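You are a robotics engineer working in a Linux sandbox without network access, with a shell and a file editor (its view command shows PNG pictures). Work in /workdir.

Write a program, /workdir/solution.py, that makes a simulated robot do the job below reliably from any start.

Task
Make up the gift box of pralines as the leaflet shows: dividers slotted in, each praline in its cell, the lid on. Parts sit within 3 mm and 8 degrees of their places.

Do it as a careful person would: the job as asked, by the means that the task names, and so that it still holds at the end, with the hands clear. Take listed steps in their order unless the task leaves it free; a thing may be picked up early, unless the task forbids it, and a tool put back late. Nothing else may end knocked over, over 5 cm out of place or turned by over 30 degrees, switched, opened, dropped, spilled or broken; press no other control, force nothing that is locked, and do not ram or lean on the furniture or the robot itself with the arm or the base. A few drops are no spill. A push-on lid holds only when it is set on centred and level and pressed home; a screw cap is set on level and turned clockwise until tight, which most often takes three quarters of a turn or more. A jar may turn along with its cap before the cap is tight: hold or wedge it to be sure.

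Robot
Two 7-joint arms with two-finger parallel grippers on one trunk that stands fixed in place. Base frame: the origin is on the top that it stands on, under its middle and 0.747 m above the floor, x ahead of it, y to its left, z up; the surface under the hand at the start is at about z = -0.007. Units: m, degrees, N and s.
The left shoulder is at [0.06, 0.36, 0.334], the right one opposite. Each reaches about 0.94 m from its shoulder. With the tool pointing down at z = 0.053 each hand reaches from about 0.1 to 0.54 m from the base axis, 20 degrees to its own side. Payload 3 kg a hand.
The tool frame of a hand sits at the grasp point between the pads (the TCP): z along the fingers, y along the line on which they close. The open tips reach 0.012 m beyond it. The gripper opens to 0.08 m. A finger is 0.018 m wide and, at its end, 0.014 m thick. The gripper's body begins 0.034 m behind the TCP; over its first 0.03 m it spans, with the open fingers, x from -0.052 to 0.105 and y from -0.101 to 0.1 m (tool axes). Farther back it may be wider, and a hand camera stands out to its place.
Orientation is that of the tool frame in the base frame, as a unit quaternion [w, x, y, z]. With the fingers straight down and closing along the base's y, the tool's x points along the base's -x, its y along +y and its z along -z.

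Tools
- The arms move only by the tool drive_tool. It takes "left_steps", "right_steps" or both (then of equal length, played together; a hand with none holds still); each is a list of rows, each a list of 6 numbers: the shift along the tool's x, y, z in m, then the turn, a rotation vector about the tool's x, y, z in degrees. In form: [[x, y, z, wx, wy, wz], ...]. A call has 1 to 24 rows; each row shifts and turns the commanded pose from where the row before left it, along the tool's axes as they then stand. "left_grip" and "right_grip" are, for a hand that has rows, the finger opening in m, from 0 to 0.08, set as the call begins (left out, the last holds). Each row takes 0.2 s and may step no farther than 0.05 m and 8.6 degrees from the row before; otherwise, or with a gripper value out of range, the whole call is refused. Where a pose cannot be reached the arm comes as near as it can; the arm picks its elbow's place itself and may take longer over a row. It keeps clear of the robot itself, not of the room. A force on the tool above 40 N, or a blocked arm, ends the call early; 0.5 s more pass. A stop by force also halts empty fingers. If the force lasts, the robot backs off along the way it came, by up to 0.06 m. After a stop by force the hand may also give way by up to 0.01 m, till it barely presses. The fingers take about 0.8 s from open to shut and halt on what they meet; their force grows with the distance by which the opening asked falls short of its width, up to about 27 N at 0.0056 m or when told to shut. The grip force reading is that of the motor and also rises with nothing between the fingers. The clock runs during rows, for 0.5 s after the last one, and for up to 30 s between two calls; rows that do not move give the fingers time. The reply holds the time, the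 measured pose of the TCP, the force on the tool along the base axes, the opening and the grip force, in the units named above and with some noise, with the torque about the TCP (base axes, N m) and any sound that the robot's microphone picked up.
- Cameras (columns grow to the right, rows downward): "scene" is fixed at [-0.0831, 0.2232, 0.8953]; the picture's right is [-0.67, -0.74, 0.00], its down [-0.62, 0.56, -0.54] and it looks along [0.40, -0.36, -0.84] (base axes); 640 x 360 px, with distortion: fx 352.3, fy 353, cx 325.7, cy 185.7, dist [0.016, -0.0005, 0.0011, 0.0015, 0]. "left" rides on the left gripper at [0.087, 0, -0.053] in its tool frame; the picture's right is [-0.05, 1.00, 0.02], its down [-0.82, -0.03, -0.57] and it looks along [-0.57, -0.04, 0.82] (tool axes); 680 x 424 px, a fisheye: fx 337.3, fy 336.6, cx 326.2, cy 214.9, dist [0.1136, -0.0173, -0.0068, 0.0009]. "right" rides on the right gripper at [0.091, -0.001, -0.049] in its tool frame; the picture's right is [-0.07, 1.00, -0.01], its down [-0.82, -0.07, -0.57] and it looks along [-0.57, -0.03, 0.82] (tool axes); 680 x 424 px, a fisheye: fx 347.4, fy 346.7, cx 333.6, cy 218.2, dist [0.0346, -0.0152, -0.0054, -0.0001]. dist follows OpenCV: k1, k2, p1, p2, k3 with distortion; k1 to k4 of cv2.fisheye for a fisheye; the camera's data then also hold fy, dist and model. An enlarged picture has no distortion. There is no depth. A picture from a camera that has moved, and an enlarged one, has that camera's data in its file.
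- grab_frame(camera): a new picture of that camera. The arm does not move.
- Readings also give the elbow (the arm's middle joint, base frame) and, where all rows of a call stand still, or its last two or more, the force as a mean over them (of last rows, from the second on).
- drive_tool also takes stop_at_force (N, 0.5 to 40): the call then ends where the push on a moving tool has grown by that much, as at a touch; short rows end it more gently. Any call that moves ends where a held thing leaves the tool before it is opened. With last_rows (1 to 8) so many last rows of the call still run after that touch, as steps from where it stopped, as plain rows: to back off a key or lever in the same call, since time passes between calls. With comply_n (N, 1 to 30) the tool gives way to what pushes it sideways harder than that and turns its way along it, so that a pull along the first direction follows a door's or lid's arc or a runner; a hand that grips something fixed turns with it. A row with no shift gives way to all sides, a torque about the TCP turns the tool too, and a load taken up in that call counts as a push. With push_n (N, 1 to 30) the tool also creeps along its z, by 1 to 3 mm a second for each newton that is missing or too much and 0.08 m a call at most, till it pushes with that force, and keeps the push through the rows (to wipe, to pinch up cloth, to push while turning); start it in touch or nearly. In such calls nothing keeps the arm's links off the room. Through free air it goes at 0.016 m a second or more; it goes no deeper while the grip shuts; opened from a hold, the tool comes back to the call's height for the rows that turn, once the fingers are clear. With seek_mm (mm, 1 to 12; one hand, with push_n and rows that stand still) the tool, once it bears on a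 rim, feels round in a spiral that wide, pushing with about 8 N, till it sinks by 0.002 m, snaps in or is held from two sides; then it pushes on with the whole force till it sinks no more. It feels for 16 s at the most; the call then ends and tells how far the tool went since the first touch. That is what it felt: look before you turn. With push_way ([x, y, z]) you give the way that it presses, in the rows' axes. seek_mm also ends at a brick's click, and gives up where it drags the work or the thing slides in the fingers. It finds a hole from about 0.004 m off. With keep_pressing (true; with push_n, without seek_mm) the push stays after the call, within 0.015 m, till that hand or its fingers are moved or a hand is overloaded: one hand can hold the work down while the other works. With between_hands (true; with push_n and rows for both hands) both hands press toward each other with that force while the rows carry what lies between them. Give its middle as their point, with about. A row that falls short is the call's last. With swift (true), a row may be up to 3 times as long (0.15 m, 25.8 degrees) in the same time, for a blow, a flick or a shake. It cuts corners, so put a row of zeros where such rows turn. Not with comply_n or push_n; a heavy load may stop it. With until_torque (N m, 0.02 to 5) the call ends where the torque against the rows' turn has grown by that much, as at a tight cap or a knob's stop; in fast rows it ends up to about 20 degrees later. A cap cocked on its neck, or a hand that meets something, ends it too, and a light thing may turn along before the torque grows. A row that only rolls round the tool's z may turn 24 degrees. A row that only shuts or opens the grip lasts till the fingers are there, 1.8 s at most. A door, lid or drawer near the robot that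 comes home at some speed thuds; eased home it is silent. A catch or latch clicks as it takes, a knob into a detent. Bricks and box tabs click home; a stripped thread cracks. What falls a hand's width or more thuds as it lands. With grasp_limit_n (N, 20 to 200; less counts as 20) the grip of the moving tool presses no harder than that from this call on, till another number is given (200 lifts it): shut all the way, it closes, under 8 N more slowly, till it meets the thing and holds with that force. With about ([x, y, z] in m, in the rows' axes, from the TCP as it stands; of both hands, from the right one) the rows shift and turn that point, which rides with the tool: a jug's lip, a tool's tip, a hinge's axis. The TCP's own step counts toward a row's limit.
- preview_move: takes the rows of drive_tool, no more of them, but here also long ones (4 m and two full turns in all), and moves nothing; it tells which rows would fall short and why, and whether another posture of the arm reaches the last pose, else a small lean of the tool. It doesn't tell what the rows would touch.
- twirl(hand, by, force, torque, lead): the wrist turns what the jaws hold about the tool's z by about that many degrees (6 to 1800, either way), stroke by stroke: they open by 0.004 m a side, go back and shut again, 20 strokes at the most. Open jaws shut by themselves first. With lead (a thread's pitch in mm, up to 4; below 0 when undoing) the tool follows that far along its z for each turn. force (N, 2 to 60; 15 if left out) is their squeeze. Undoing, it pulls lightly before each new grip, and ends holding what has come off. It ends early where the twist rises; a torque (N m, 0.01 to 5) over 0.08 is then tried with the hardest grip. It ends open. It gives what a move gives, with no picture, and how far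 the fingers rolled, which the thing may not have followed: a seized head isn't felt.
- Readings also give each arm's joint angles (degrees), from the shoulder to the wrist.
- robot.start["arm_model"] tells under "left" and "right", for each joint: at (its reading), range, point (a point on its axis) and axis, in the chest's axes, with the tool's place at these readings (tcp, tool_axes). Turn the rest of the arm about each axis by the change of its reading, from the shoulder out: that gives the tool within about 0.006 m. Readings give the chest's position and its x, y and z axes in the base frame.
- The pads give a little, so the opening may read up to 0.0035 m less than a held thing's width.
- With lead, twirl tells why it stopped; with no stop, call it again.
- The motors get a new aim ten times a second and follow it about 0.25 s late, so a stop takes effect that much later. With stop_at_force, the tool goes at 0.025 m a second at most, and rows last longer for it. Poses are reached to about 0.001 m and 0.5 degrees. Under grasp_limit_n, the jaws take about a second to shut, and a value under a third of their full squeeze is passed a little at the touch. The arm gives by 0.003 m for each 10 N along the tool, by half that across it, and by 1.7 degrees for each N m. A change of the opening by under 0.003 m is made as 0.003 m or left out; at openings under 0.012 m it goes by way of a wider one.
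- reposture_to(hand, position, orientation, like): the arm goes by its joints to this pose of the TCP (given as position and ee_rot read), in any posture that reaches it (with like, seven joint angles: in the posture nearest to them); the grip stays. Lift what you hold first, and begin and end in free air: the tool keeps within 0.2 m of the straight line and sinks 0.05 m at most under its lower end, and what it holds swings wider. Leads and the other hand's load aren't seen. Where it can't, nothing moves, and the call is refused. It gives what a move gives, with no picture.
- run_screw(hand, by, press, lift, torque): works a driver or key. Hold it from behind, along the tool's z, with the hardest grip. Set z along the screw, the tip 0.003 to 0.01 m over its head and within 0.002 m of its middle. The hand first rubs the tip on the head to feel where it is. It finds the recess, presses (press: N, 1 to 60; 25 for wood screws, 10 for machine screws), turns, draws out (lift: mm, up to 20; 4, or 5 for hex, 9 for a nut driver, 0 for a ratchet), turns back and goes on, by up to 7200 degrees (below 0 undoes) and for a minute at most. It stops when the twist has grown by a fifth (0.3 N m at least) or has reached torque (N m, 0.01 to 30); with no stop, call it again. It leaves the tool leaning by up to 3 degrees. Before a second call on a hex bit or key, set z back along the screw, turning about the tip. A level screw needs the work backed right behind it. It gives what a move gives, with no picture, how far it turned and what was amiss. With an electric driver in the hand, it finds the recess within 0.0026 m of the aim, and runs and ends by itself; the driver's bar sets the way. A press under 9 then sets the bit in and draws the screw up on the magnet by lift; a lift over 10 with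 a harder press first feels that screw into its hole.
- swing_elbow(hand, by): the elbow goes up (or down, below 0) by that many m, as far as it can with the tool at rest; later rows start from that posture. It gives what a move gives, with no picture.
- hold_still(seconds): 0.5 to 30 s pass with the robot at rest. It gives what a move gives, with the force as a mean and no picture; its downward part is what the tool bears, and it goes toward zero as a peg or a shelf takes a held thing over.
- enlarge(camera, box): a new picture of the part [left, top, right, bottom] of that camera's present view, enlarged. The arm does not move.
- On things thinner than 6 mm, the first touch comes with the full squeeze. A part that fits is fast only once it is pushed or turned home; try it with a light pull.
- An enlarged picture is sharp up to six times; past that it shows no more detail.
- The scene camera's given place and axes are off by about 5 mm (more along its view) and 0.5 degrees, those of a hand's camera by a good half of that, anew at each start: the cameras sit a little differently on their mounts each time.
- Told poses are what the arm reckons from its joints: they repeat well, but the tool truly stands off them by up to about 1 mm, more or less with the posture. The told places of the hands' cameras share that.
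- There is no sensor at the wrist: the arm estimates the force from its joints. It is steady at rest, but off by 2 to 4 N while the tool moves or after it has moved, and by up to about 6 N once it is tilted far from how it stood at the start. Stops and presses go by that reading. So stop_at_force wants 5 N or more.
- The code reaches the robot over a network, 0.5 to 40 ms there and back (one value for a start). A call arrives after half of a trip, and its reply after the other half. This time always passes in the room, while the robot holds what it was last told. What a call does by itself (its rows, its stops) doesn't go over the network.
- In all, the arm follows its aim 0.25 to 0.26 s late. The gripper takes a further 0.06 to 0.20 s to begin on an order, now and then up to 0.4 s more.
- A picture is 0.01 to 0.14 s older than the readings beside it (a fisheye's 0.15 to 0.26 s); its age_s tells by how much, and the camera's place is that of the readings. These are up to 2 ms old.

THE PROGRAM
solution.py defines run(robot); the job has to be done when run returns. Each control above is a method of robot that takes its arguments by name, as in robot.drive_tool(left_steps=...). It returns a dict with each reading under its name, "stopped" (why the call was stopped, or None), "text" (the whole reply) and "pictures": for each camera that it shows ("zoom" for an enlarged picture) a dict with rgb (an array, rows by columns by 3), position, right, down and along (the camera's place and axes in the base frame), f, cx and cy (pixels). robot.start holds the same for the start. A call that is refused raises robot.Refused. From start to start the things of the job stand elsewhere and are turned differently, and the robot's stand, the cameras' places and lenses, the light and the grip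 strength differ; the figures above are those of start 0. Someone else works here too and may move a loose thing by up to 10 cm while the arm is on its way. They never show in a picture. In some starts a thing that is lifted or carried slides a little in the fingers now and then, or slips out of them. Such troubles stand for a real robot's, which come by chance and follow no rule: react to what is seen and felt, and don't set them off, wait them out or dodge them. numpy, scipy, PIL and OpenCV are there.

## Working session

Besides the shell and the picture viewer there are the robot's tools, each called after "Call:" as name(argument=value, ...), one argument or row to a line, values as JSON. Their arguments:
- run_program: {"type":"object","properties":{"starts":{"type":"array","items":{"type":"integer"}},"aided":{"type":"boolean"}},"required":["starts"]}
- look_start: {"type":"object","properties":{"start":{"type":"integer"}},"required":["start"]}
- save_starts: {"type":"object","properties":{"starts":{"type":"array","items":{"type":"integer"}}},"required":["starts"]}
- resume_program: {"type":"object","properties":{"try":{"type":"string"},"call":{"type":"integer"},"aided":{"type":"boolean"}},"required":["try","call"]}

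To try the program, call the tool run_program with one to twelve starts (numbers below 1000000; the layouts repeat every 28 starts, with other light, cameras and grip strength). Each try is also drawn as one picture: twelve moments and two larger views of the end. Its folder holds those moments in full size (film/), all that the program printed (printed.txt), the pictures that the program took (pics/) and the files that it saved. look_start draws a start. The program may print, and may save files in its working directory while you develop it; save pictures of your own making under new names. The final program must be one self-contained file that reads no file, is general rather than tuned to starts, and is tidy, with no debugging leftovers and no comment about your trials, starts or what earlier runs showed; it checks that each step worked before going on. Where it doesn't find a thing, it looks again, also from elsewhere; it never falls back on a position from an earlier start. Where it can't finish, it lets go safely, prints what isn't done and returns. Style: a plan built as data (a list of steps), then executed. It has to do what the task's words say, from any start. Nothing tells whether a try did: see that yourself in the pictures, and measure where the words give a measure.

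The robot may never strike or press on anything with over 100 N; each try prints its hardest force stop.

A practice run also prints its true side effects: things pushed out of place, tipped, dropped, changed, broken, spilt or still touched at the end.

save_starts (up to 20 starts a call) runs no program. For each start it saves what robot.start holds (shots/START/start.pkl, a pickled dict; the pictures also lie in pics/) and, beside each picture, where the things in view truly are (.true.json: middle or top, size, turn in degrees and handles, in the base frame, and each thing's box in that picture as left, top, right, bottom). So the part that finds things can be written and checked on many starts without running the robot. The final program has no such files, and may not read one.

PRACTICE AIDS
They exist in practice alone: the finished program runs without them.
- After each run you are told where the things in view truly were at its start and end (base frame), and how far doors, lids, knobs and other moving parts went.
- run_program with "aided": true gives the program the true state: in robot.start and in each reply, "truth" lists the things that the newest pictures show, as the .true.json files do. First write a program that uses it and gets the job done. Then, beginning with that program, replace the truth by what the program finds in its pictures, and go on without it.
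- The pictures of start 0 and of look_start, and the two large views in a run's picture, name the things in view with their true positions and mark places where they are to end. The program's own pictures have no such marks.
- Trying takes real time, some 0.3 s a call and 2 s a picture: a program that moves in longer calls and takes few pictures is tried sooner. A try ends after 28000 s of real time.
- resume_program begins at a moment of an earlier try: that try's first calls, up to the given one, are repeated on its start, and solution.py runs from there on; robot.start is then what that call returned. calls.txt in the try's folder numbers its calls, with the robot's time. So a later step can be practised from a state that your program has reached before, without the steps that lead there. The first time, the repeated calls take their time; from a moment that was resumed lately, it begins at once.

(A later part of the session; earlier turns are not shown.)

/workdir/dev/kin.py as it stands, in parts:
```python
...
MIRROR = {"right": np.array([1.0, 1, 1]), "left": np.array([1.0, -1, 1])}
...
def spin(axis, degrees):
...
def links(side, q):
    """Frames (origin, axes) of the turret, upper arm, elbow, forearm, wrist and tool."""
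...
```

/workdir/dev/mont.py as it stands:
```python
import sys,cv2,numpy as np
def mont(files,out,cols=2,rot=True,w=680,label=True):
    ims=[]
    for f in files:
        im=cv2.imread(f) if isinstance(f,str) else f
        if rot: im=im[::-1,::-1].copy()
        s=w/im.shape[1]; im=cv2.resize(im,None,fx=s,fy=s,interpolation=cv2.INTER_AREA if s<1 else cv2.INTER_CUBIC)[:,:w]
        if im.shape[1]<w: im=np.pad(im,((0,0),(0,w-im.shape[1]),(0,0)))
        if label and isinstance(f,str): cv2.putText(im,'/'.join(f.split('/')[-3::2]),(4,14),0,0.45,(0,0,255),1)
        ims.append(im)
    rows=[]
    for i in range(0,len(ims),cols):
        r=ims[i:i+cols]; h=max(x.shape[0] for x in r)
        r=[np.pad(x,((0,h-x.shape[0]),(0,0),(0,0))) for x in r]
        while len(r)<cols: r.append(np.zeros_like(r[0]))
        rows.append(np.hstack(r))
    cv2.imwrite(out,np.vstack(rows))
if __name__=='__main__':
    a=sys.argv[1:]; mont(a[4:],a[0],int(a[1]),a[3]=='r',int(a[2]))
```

```bash
cd /workdir; grep -E "^repost|refused|no IK" runs/005_start27/printed.txt | head -20; ls runs/005_start27/pics/*zoom.png | xargs -n1 basename | tr '\n' ' '; P=runs/005_start27/pics; F=($(ls $P/*zoom.png)); python3 dev/mont.py v/a.png 3 520 r ${F[@]:0:9}; python3 dev/mont.py v/b.png 3 520 r ${F[@]:9:5} ${F[@]:22:3};  python3 dev/mont.py v/c.png 3 520 r ${F[@]:14:8}; python3 dev/mont.py v/d.png 4 400 r ${F[@]:25:12}
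```

```text
repost [ 0.35 -0.5   0.3 ] [-26.1 -39.9   0.4 160.1   0.3  59.7 -26. ] [-25.2, -39.8, -0.5, 160.1, -0.2, 59.6, -25.3] [ 0.5  0.4 -0.4] [-0.11 -0.11  0.23] 3.8 None
repost [0.324 0.091 0.213] [ 40.8  -3.9  -2.1 140.3  15.6  70.6  22. ] [37.5, -3.9, 1.3, 140.4, 15.7, 70.5, 22.0] [-0.7 -0.3 -0.4] [-0.1  -0.14 -0.08] 6.9 None
repost [0.28  0.083 0.213] [ 56.8  -8.9   3.2 146.3 -18.9  68.1 -27. ] [53.2, -9.0, 7.1, 146.4, -18.5, 67.8, -27.5] [-0.6 -0.7  0.1] [-0.37  0.02  0.3 ] 8.8 None
repost [0.294 0.174 0.175] [-1.000e-01 -3.680e+01  4.940e+01  1.709e+02  4.170e+01  4.320e+01
repost [0.214 0.187 0.182] [  80.8  -19.5  -24.1  161.4  160.3  -27.9 -156. ] [82.3, -19.8, -25.0, 161.7, 158.9, -28.0, -154.2] [-0.2  0.6 -0.5] [-0.14 -0.06  0.  ] 14.6 None
repost [0.308 0.08  0.214] [ 46.2 -22.3   0.5 164.2  23.7  30.7 109. ] [43.3, -22.2, 3.7, 164.1, 26.3, 31.1, 106.9] [ 0.1  0.4 -0.4] [-0.01  0.23  0.09] 21.5 None
repost [0.393 0.057 0.074] [ 4.880e+01  2.160e+01  1.000e-01  1.314e+02 -2.890e+01  5.150e+01
repost [0.413 0.084 0.083] [ 37.7  12.7  -0.4 149.5 -10.1  13.6  39. ] [37.7, 12.6, -0.5, 149.6, -10.0, 13.5, 39.1] [0.3 0.4 0.3] [ 0.1  -0.06 -0.2 ] 27.8 None
repost [0.427 0.349 0.219] [  1.1  -3.4   0.3 138.1   0.7  75.3   1. ] [2.7, -3.6, -1.4, 138.3, 0.8, 75.1, 0.8] [-0.6  0.   0.3] [ 0.19 -0.2   0.17] 30.0 None
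refused it found no way there; nothing moved [ 58.  -73.8 -71.8 170.8 -69.6  76.9  49. ]
repost [0.412 0.299 0.181] [ 10.2 -17.   -0.4 163.1  -0.2  33.9 100. ] [8.3, -17.0, 1.7, 163.1, 1.0, 34.1, 99.2] [-0.4  0.1  0.3] [-0.16  0.   -0.16] 33.1 None
repost [0.386 0.396 0.189] [ -3.4 -24.2  -0.3 167.9 -17.   36.9 -80. ] [-2.4, -24.2, -1.4, 167.8, -17.8, 37.1, -79.6] [ 0.2 -0.1  0.1] [-0.02  0.06  0.24] 38.1 None
repost [0.389 0.418 0.095] [ -7.2  -2.   -5.6 166.4 -37.1  16.6 113. ] [-13.2, -2.1, 0.8, 166.4, -36.3, 16.8, 112.4] [ 0.3 -0.2  0. ] [-0.14 -0.06  0.26] 43.3 None
repost [0.618 0.256 0.24 ] [ 8.3 27.1  0.7 91.9  4.2 90.6  8. ] [6.7, 27.0, 2.7, 92.1, 3.4, 90.5, 8.4] [-0.1  0.2  0.2] [-0.03 -0.09  0.11] 46.5 None
repost [0.511 0.258 0.174] [  7.   -1.3   5.7 150.8  -5.8  20.8  18. ] [10.3, -1.3, 2.4, 150.9, -5.7, 20.7, 17.9] [-0.3 -0.4 -0.6] [ 0.11  0.02 -0.01] 49.0 None
repost [0.578 0.349 0.174] [  -1.9    9.     1.2  133.1   15.7   39.1 -103. ] [-2.8, 9.0, 2.0, 133.2, 15.7, 39.0, -103.3] [-0.   0.4  0.1] [-0.06 -0.14  0.25] 52.6 None
repost [0.561 0.224 0.185] [ 16.4   7.7  -1.2 132.9   0.3  39.4  60. ] [19.2, 7.7, -4.0, 132.9, 0.8, 39.4, 59.7] [ 0.  0. -0.] [ 0.    0.   -0.13] 57.2 None
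repost [ 0.34  -0.237  0.125] [ -8.   -1.   27.3 153.6  11.9  56.5  10. ] [-5.6, -1.1, 24.9, 153.7, 12.0, 56.4, 10.0] [-0.4  0.  -0.1] [-0.11 -0.09 -0.03] 59.9 None
refused it found no way there; nothing moved [  80.3  -21.7  -64.9  170.9  126.6   -6.8 -173. ]
repost [ 0.341 -0.278  0.119] [  55.7   12.7  -45.   144.6 -160.5  -27.7   54. ] [56.7, 12.7, -46.2, 144.7, -160.2, -27.8, 53.6] [-0.3 -0.   0.6] [0. 0. 0.] 64.7 None
006_zoom.png 008_zoom.png 011_zoom.png 013_zoom.png 016_zoom.png 018_zoom.png 019_zoom.png 022_zoom.png 023_zoom.png 025_zoom.png 027_zoom.png 030_zoom.png 032_zoom.png 035_zoom.png 037_zoom.png 038_zoom.png 041_zoom.png 042_zoom.png 044_zoom.png 045_zoom.png 048_zoom.png 049_zoom.png 051_zoom.png 053_zoom.png 056_zoom.png 060_zoom.png 061_zoom.png 064_zoom.png 065_zoom.png 067_zoom.png 069_zoom.png 072_zoom.png 075_zoom.png 079_zoom.png 082_zoom.png 085_zoom.png 088_zoom.png 
```

View /workdir/v/a.png

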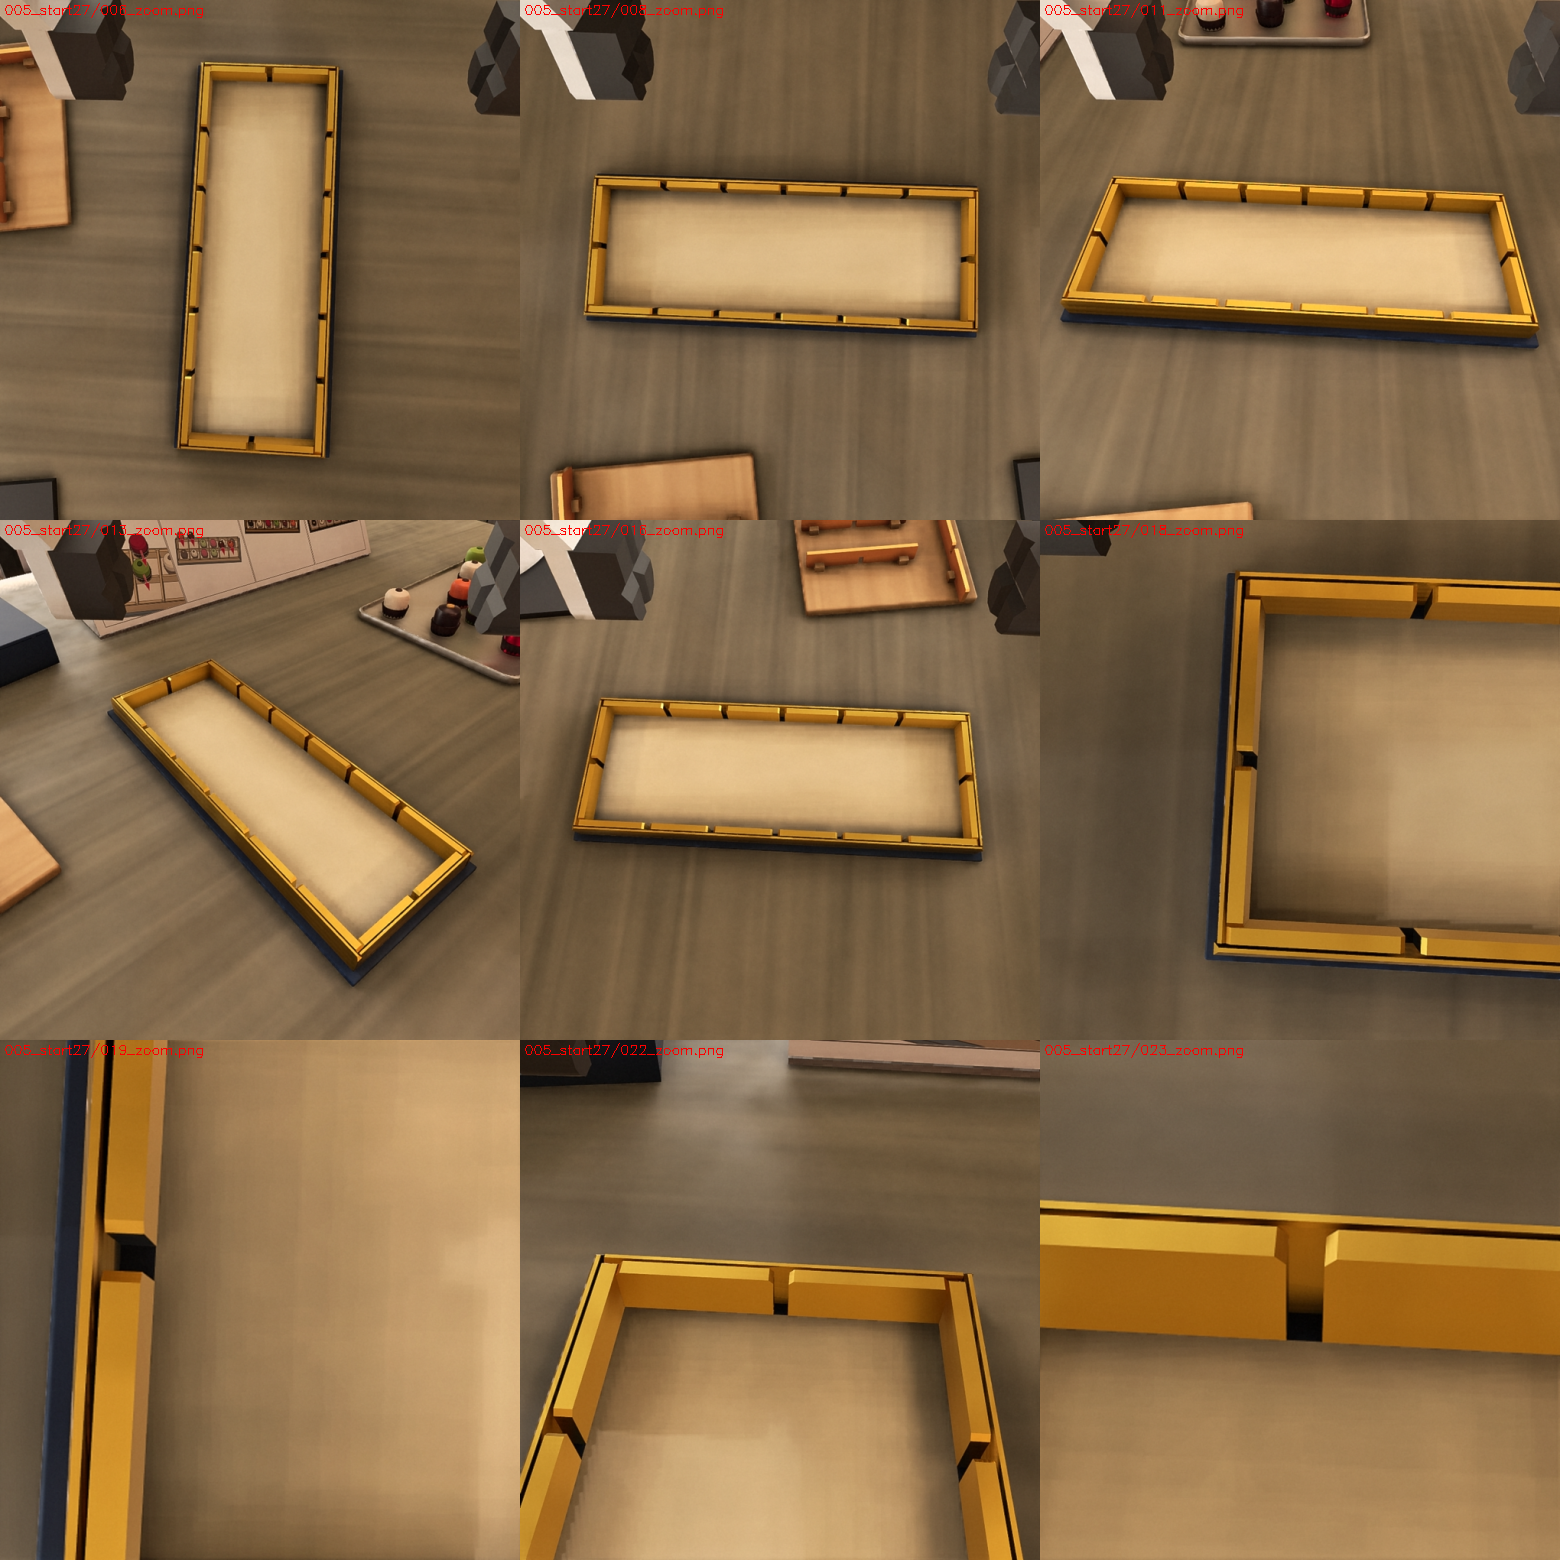

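View /workdir/v/b.png

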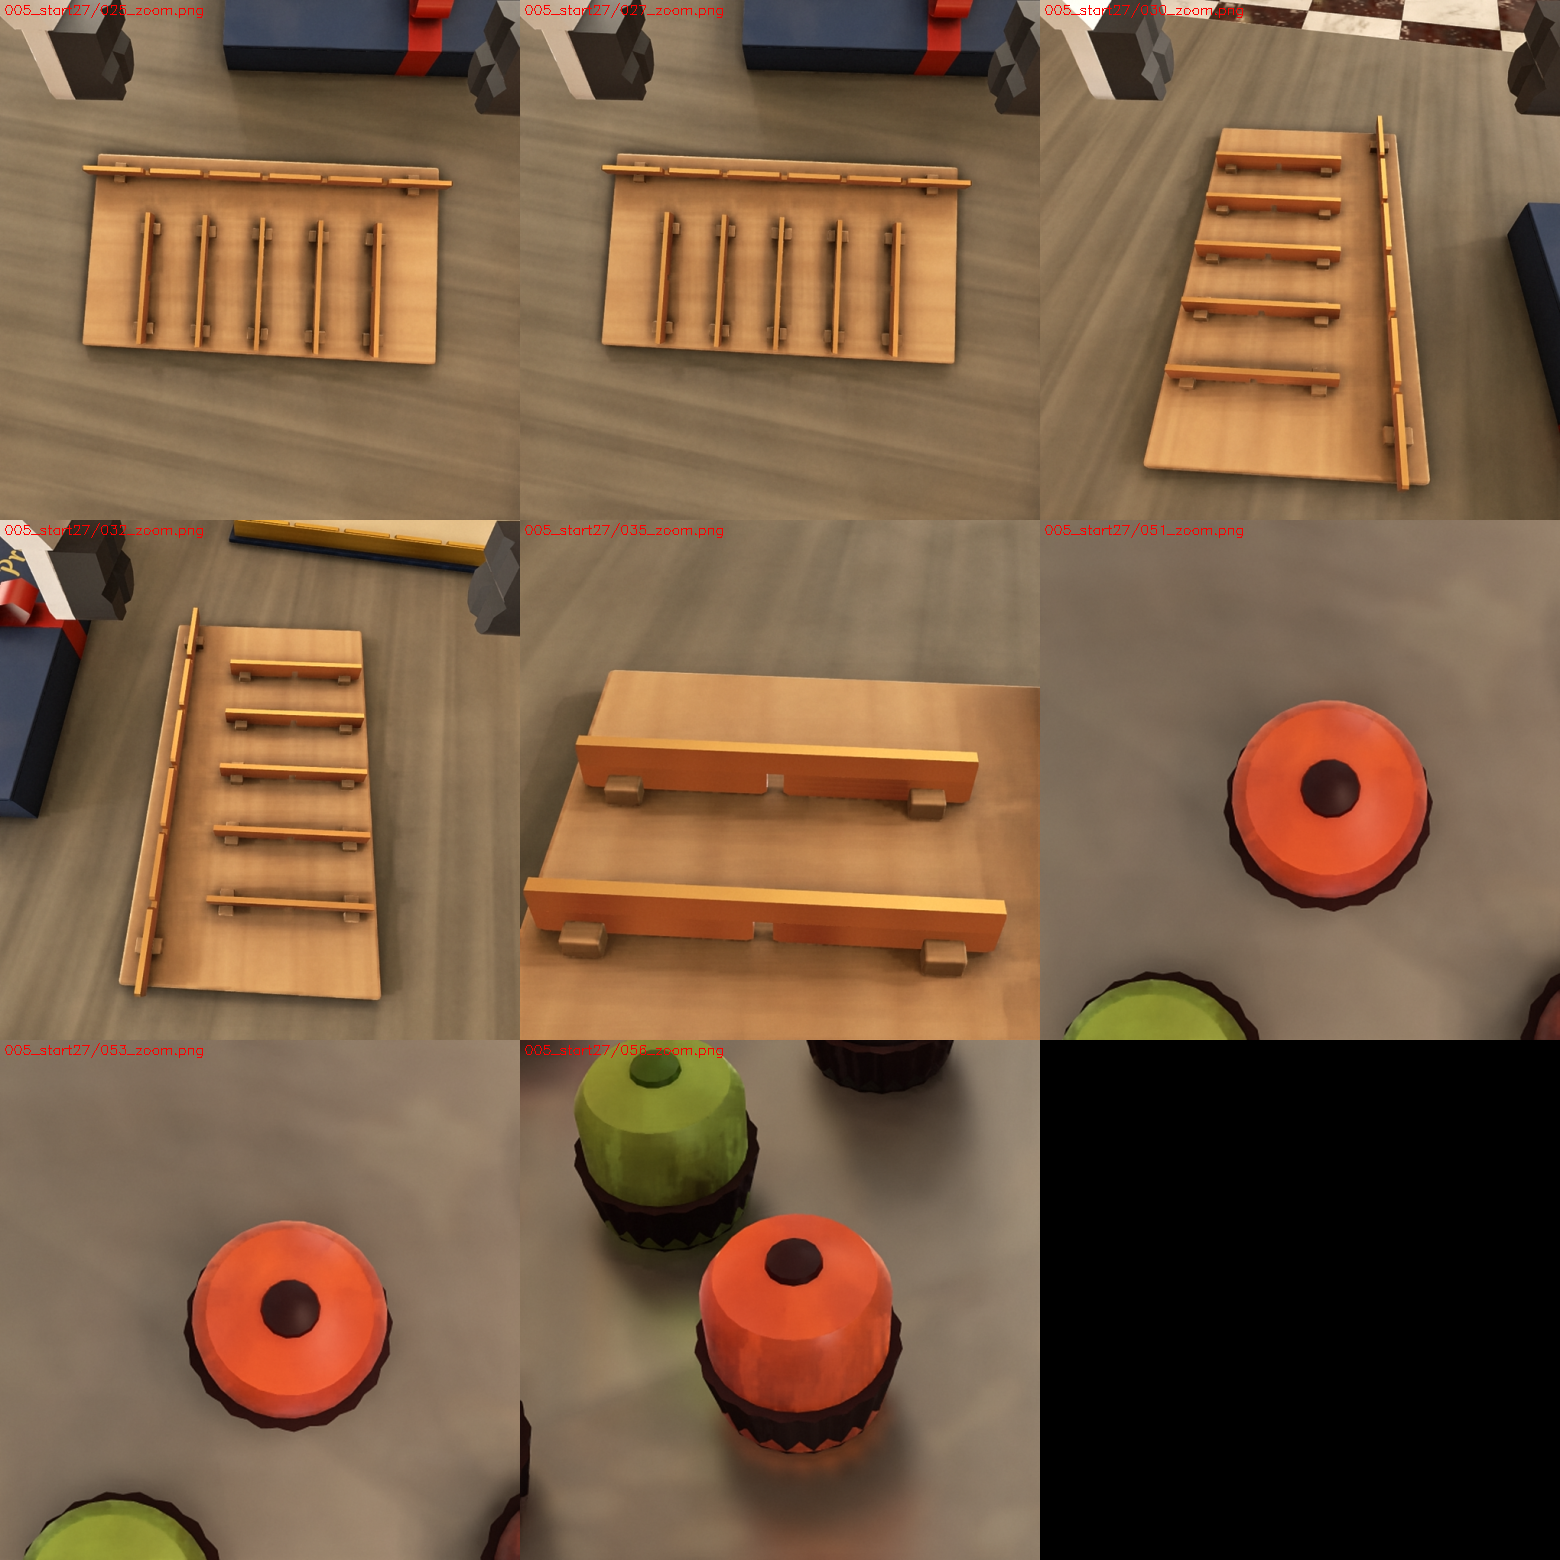

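View /workdir/v/c.png

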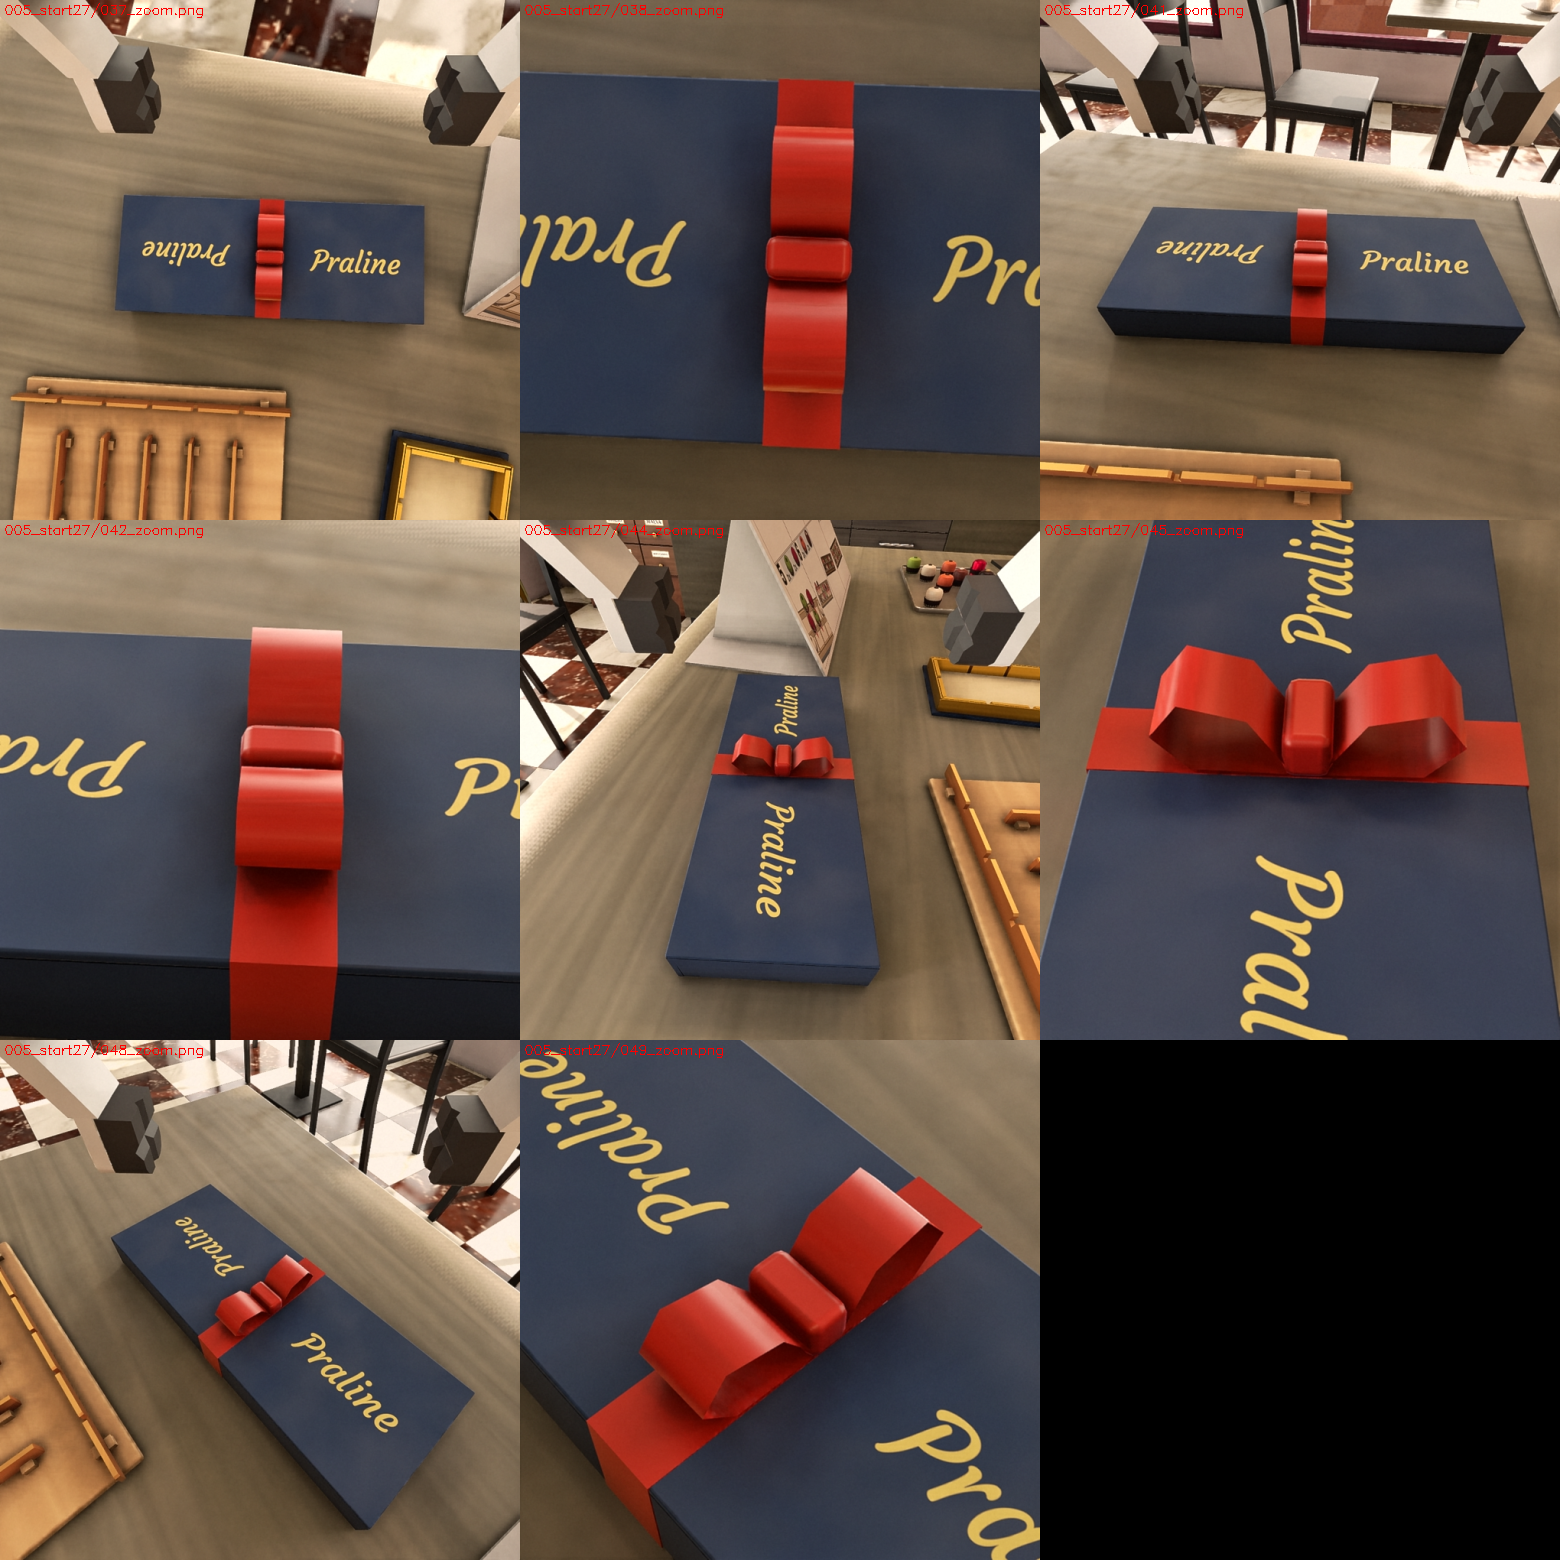

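View /workdir/v/d.png

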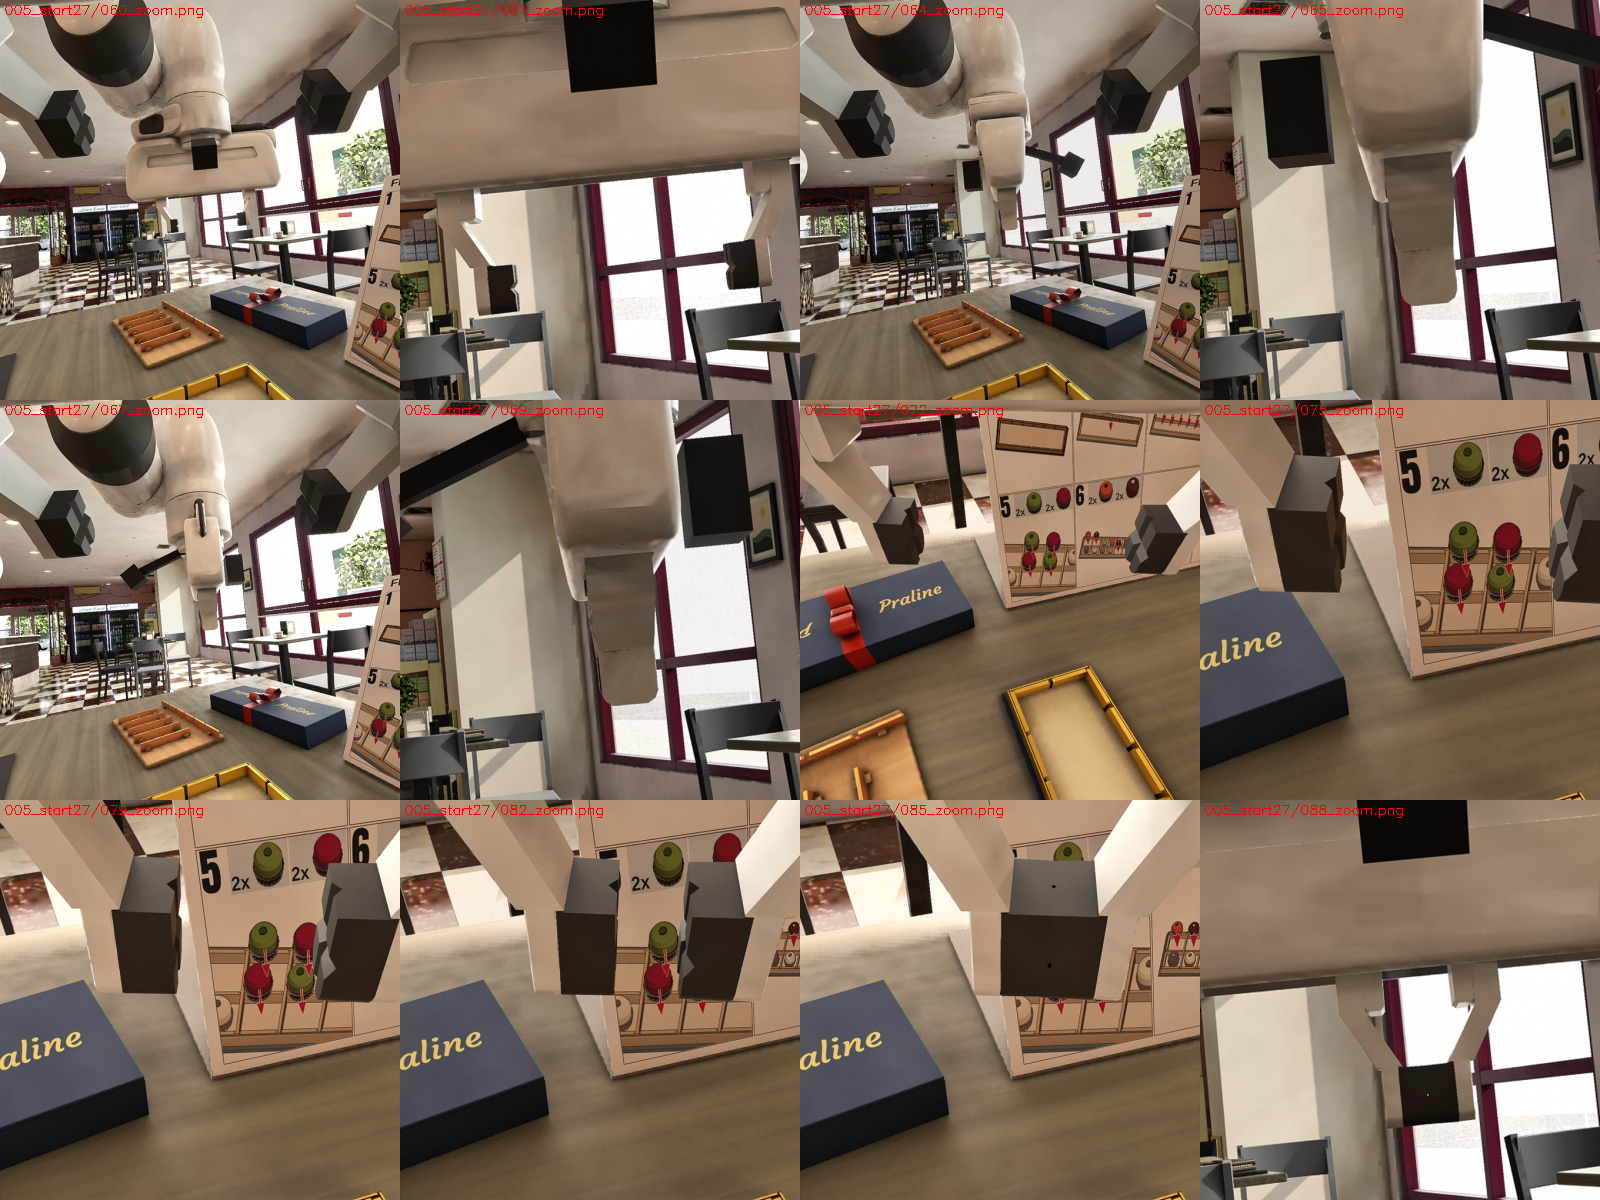

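```bash
cd /workdir; cat > dev/off.py <<'EOF'
import pickle,glob,os,sys,cv2,numpy as np
from scipy.spatial.transform import Rotation as Rot
np.set_printoptions(suppress=True,linewidth=170,precision=4)
def load(run):
    """log entries with the pictures put back"""
    L=[]
    with open(f'{run}/log.pkl','rb') as f:
        while True:
            try: L.append(pickle.load(f))
            except EOFError: break
    files=sorted([f for f in glob.glob(f'{run}/pics/*.png') if not os.path.basename(f).startswith('000')],key=lambda f:int(os.path.basename(f).split('_')[0]))
    k=0; out={}
    for n,name,kw,r in L:
        for c,p in r.get('pictures',{}).items():
            if name=='start': p['file']=f'{run}/pics/000_{c}.png'
            elif k<len(files):
                p['file']=files[k]; k+=1
                p['cam']=kw['camera']; p['reply']=r; p['n']=n; out[int(os.path.basename(p['file']).split('_')[0])]=p
    return L,out
def rgb(p):
    if 'rgb' not in p: p['rgb']=cv2.imread(p['file'])[:,:,::-1].copy()
    return p['rgb']
def proj(p,X):
    c=(X-p['position'])@np.array([p['right'],p['down'],p['along']]).T
    return c[...,:2]/c[...,2:]*p['f']+[p['cx'],p['cy']]
def crop(p,x0,y0,w,h,s=4,grid=10):
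    im=cv2.resize(rgb(p)[y0:y0+h,x0:x0+w,::-1],None,fx=s,fy=s,interpolation=cv2.INTER_CUBIC)
    for x in range((x0//grid+1)*grid,x0+w,grid):
        X=int((x-x0+.5)*s); cv2.line(im,(X,0),(X,6),(255,255,0)); 
        if x%(2*grid)==0: cv2.putText(im,str(x),(X-10,18),0,.35,(255,255,0))
    for y in range((y0//grid+1)*grid,y0+h,grid):
        Y=int((y-y0+.5)*s); cv2.line(im,(0,Y),(6,Y),(255,255,0))
        if y%(2*grid)==0: cv2.putText(im,str(y),(8,Y+4),0,.35,(255,255,0))
    return im
EOF
cat > dev/t2.py <<'EOF'
import sys; sys.path.insert(0,'dev')
from off import *; from kin import *
from scipy.ndimage import map_coordinates,gaussian_filter1d
L,P=load('runs/005_start27')
def scan(p,c,yaw,a,b,z,lat=(0,0),thr=4):
    # edges along a line in the plane z (mm in the thing's frame); also the ray's slope there
    a=np.array(a,float);b=np.array(b,float);n=int(np.linalg.norm(b-a)/0.05)
    t=np.linspace(0,1,n)[:,None]; R=spin(2,yaw); v=0
    for k in np.linspace(-1,1,9):
        q=a+(b-a)*t+k*np.array(lat); X=np.c_[q,np.full(n,z)]/1000@R.T+c
        uv=proj(p,X); v=v+np.stack([map_coordinates(rgb(p)[...,i].astype(float),uv.T[::-1],order=1) for i in range(3)],1)/9
    px=np.linalg.norm(uv[-1]-uv[0])/n
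    g=np.linalg.norm(gaussian_filter1d(v,0.6/px,axis=0,order=1),axis=1)/px
    ax=int(np.argmax(np.abs(b-a))); cam=(p['position']-c)@R*1000
    q=(a+(b-a)*t)[:,ax]
    print(p['file'][-12:],'cam',cam.round(1),'slope %.2f'%((q.mean()-cam[ax])/(cam[2]-z)),' '.join('%.2f(%d)'%(q[i],g[i]) for i in range(1,n-1) if g[i]>thr and g[i]>g[i-1] and g[i]>=g[i+1]))
if __name__=='__main__':
    c=np.array([0.298,0.109,-0.006]);y=172
    for k in (6,8,11,16):
        scan(P[k],c,y,(-145,20),(-105,20),17.6,(0,3));scan(P[k],c,y,(105,20),(145,20),17.6,(0,3))
        scan(P[k],c,y,(20,-65),(20,-25),17.6,(3,0));scan(P[k],c,y,(20,25),(20,65),17.6,(3,0))
    for k in (18,19,22,23): scan(P[k],c,y,(-145,12),(-105,12),17.6,(0,2),2)
    scan(P[18],c,y,(-100,-65),(-100,-25),17.6,(3,0));scan(P[18],c,y,(-100,25),(-100,65),17.6,(3,0))
EOF
python3 dev/t2.py; python3 - <<'EOF'
import json,numpy as np,glob
S={}
for i in range(28):
    for f in glob.glob(f'/workdir/shots/{i}/pics/*.true.json'):
        for t in json.load(open(f))['things']:
            n=t['name']; S.setdefault(n,{})[i]=t
b=S['long praline box']
for n,d in S.items():
    print(n,len(d),np.mean([np.array(t['size'])/b[i]['size'][0]*264 for i,t in d.items()],0).round(2),np.mean([(np.array(t['foot_top_z'])-b[i]['foot_top_z'][0])/b[i]['size'][0]*264 for i,t in d.items()],0).round(2))
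EOF
```

```text
006_zoom.png cam [ 23.7  10.  307.5] slope -0.51 -133.64(5) -127.98(60) -126.88(80) -125.88(78) -124.82(7) -121.97(25) -117.52(8) -115.71(11) -115.26(11) -112.76(14) -111.06(7) -108.75(4)
006_zoom.png cam [ 23.7  10.  307.5] slope 0.35 106.75(4) 111.86(4) 113.41(8) 115.96(11) 117.42(8) 119.02(15) 120.62(7) 123.32(10) 127.28(79) 128.28(78) 129.38(71)
006_zoom.png cam [ 23.7  10.  307.5] slope -0.19 -55.74(5) -52.93(4) -51.28(4) -48.98(27) -46.93(109) -45.73(95) -44.67(80) -43.67(8) -40.72(27) -38.62(9) -36.46(14) -34.21(6) -32.06(5) -27.80(4)
006_zoom.png cam [ 23.7  10.  307.5] slope 0.12 30.11(7) 31.91(9) 34.36(7) 36.11(5) 37.77(8) 40.92(61) 43.97(9) 44.87(85) 45.83(92) 47.13(90) 50.23(26)
008_zoom.png cam [  9.8 -22.5 308.1] slope -0.46 -134.99(4) -128.13(75) -126.98(91) -125.98(85) -125.08(9) -122.07(28) -118.27(9) -116.41(12) -114.26(16) -112.41(7) -110.31(5)
008_zoom.png cam [  9.8 -22.5 308.1] slope 0.40 110.41(5) 111.86(6) 113.91(10) 115.71(8) 118.17(15) 119.67(9) 123.02(20) 127.03(79) 127.98(74) 129.03(74) 134.94(4)
008_zoom.png cam [  9.8 -22.5 308.1] slope -0.08 -56.69(6) -54.79(5) -52.43(4) -50.63(27) -46.88(101) -45.73(92) -44.72(89) -40.57(35) -39.17(6) -36.96(16) -35.01(8) -32.36(5) -29.76(4) -27.60(4)
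008_zoom.png cam [  9.8 -22.5 308.1] slope 0.23 28.50(5) 29.96(8) 30.91(9) 32.11(8) 33.56(8) 35.81(8) 37.87(21) 40.82(68) 44.82(93) 45.83(93) 46.98(106) 48.48(26)
011_zoom.png cam [   8.7 -152.7  231.5] slope -0.63 -131.98(6) -128.08(75) -127.03(96) -126.03(97) -125.13(10) -122.07(44) -117.27(11) -114.36(15) -112.26(10) -110.11(6) -109.01(5)
011_zoom.png cam [   8.7 -152.7  231.5] slope 0.54 109.56(5) 111.36(6) 112.61(6) 113.96(8) 116.31(11) 118.12(11) 120.37(8) 122.92(53) 126.93(110) 127.88(116) 128.93(108) 134.89(4)
011_zoom.png cam [   8.7 -152.7  231.5] slope 0.50 -64.35(5) -63.35(5) -60.44(4) -58.94(30) -57.79(8) -53.49(19) -51.18(5) -48.23(4) -46.18(125) -45.08(117) -44.17(118) -40.17(31) -36.71(4) -30.66(4)
011_zoom.png cam [   8.7 -152.7  231.5] slope 0.92 26.20(8) 27.20(8) 29.41(23) 33.21(9) 37.42(4) 41.12(65) 42.47(4) 43.82(12) 44.92(92) 46.08(87) 47.18(94) 51.93(4)
016_zoom.png cam [ -9.4  99.2 291.7] slope -0.42 -127.33(76) -126.23(98) -125.28(96) -124.37(10) -121.32(33) -117.77(8) -116.21(14) -113.81(8) -112.26(10)
016_zoom.png cam [ -9.4  99.2 291.7] slope 0.49 112.61(7) 115.71(12) 117.82(14) 119.82(8) 124.02(11) 127.98(75) 128.98(84) 130.08(82) 136.64(4)
016_zoom.png cam [ -9.4  99.2 291.7] slope -0.53 -48.83(10) -46.33(84) -45.28(88) -44.17(88) -43.07(9) -40.22(30) -36.66(8) -34.86(8) -33.71(28) -30.71(9) -29.41(14) -25.55(4)
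016_zoom.png cam [ -9.4  99.2 291.7] slope -0.20 33.86(6) 35.51(10) 37.22(10) 39.02(6) 41.37(31) 44.47(8) 45.33(82) 46.28(80) 47.33(81) 48.98(9) 50.88(10) 55.29(22)
018_zoom.png cam [-105.8  -12.6  168.5] slope -0.13 -131.33(20) -129.03(50) -128.63(21) -127.48(79) -126.63(79) -122.67(11) -121.27(34) -120.87(5) -119.77(4) -118.02(2) -117.52(2) -116.16(3) -107.60(2)
019_zoom.png cam [-105.8  -12.6  168.5] slope -0.13 -137.49(40) -131.73(2) -131.33(15) -130.98(10) -129.03(58) -128.53(13) -127.53(65) -127.23(11) -126.63(79) -122.67(10) -121.27(35) -120.42(2) -119.22(2)
022_zoom.png cam [-24.8   4.3 132.8] slope -0.87 -143.05(2) -128.53(62) -127.43(100) -126.63(98) -122.62(26) -112.31(33) -111.36(4) -109.81(8) -109.01(3) -108.65(4) -107.60(3) -107.05(3) -106.70(3)
023_zoom.png cam [-24.8   4.3 132.8] slope -0.87 -128.43(42) -127.43(79) -127.08(3) -126.83(4) -126.53(75) -122.57(19) -112.21(26) -111.51(2) -110.76(2) -109.96(2) -109.61(2) -109.06(2) -108.45(2) -107.05(2)
018_zoom.png cam [-105.8  -12.6  168.5] slope -0.21 -64.85(56) -48.08(28) -46.78(55) -46.13(33) -45.08(96) -44.22(100) -40.22(28) -38.02(45) -35.21(5)
018_zoom.png cam [-105.8  -12.6  168.5] slope 0.38 27.60(4) 36.91(13) 41.37(42) 45.38(98) 46.23(106) 47.33(71) 61.50(76)
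long praline box 28 [264.   102.79  17.39] [ 0.   17.21]
long gold divider 28 [248.39   3.    13.43] [ 7.57 21.14]
short gold divider 28 [ 3.   87.32 13.43] [ 7.32 21.14]
dark praline 28 [28.07 28.07 25.89] [ 3.97 29.93]
white praline 28 [28.07 28.07 25.89] [ 3.97 29.93]
cherry praline 28 [28.07 28.07 25.89] [ 3.97 29.93]
pistachio praline 28 [28.07 28.07 25.89] [ 3.97 29.93]
milk praline 28 [28.07 28.07 25.89] [ 3.97 29.93]
orange praline 28 [28.07 28.07 25.89] [ 3.97 29.93]
blue box lid 1 [262.96 101.46  54.87] [ 0.   54.87]
```

```bash
cd /workdir; cat > dev/t3.py <<'EOF'
import sys; sys.path.insert(0,'dev')
from off import *; from kin import *; from mont import mont
B=[(0,0,-.08,0,.06),(0,0,-.03,0,.06),(0,0,-.04,-.06,.06),(0,0,0,-.12,.06),(0,0,0,-.17,.06),
(1,0,.03,0,.06),(1,0,.08,0,.06),(1,0,.04,.06,.06),(1,0,0,.12,.06),(1,0,0,.17,.06),
(2,-.0825,0,-.1,.06),(2,-.05,.03,-.04,.055),(2,0,.06,0,.055),(2,0,.02,0,.055),
(3,-.08,0,.095,.06),(3,0,-.02,0,.055),(3,0,-.06,0,.055),(3,-.05,-.03,.04,.055),
(4,0,.07,0,.055),(4,0,0,-.22,.06),(4,0,.05,-.18,.05),(4,0,.08,-.13,.035),(4,0,.09,-.07,.035),
(5,0,0,0,.05),(5,-.085,0,.01,.048),(5,-.085,0,-.04,.05),
(6,0,0,-.135,.047),(6,0,-.07,-.12,.025)]+[(6,0,y,z,.03) for y in (-.075,-.04,0,.04,.075) for z in (-.085,-.06)]+[(6,.09,0,-.056,.02),(6,.055,0,-.075,.015),(6,-.04,0,-.07,.02)]
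B=np.array(B)
FIX=[(.06,s*.36,.05,.08) for s in (1,-1)]+[(-.02,s*.36,.05,.08) for s in (1,-1)]+[(0,0,.03,.05),(.045,0,.09,.03),(0,0,.12,.03),(-.05,0,.35,.03),(-.1,0,.58,.03)]
def pr(p,X):
    c=(X-p['position'])@np.array([p['right'],p['down'],p['along']]).T
    uv,_=cv2.projectPoints(c.reshape(-1,1,3),np.zeros(3),np.zeros(3),np.array([[p['f'],0,p['cx']],[0,p['fy'],p['cy']],[0,0,1]]),p['dist'])
    return uv[:,0],c[:,2]
ims=[]
for i in (4,12,56,75):
    d=pickle.load(open(f'shots/{i}/start.pkl','rb'));p=d['pictures']['scene'];im=cv2.resize(p['rgb'][:,:,::-1],None,fx=2,fy=2)
    S=[np.array(FIX)]
    for s in ('left','right'):
        F=links(s,d[s+'_joint angles'])
        S.append(np.array([[*(F[int(b[0])][0]+F[int(b[0])][1]@(b[1:4]*MIRROR[s])),b[4]] for b in B]))
    S=np.vstack(S);uv,z=pr(p,S[:,:3])
    for u,zz,r in zip(uv,z,S[:,3]):
        if zz>0.1 and np.abs(u).max()<2000: cv2.circle(im,(int(u[0]*2),int(u[1]*2)),int(2*p['f']*r/zz),(0,200,0),1)
    ims.append(im)
mont(ims,'v/a.png',2,False,900)
EOF
python3 dev/t3.py
```

```text
(no output)
```

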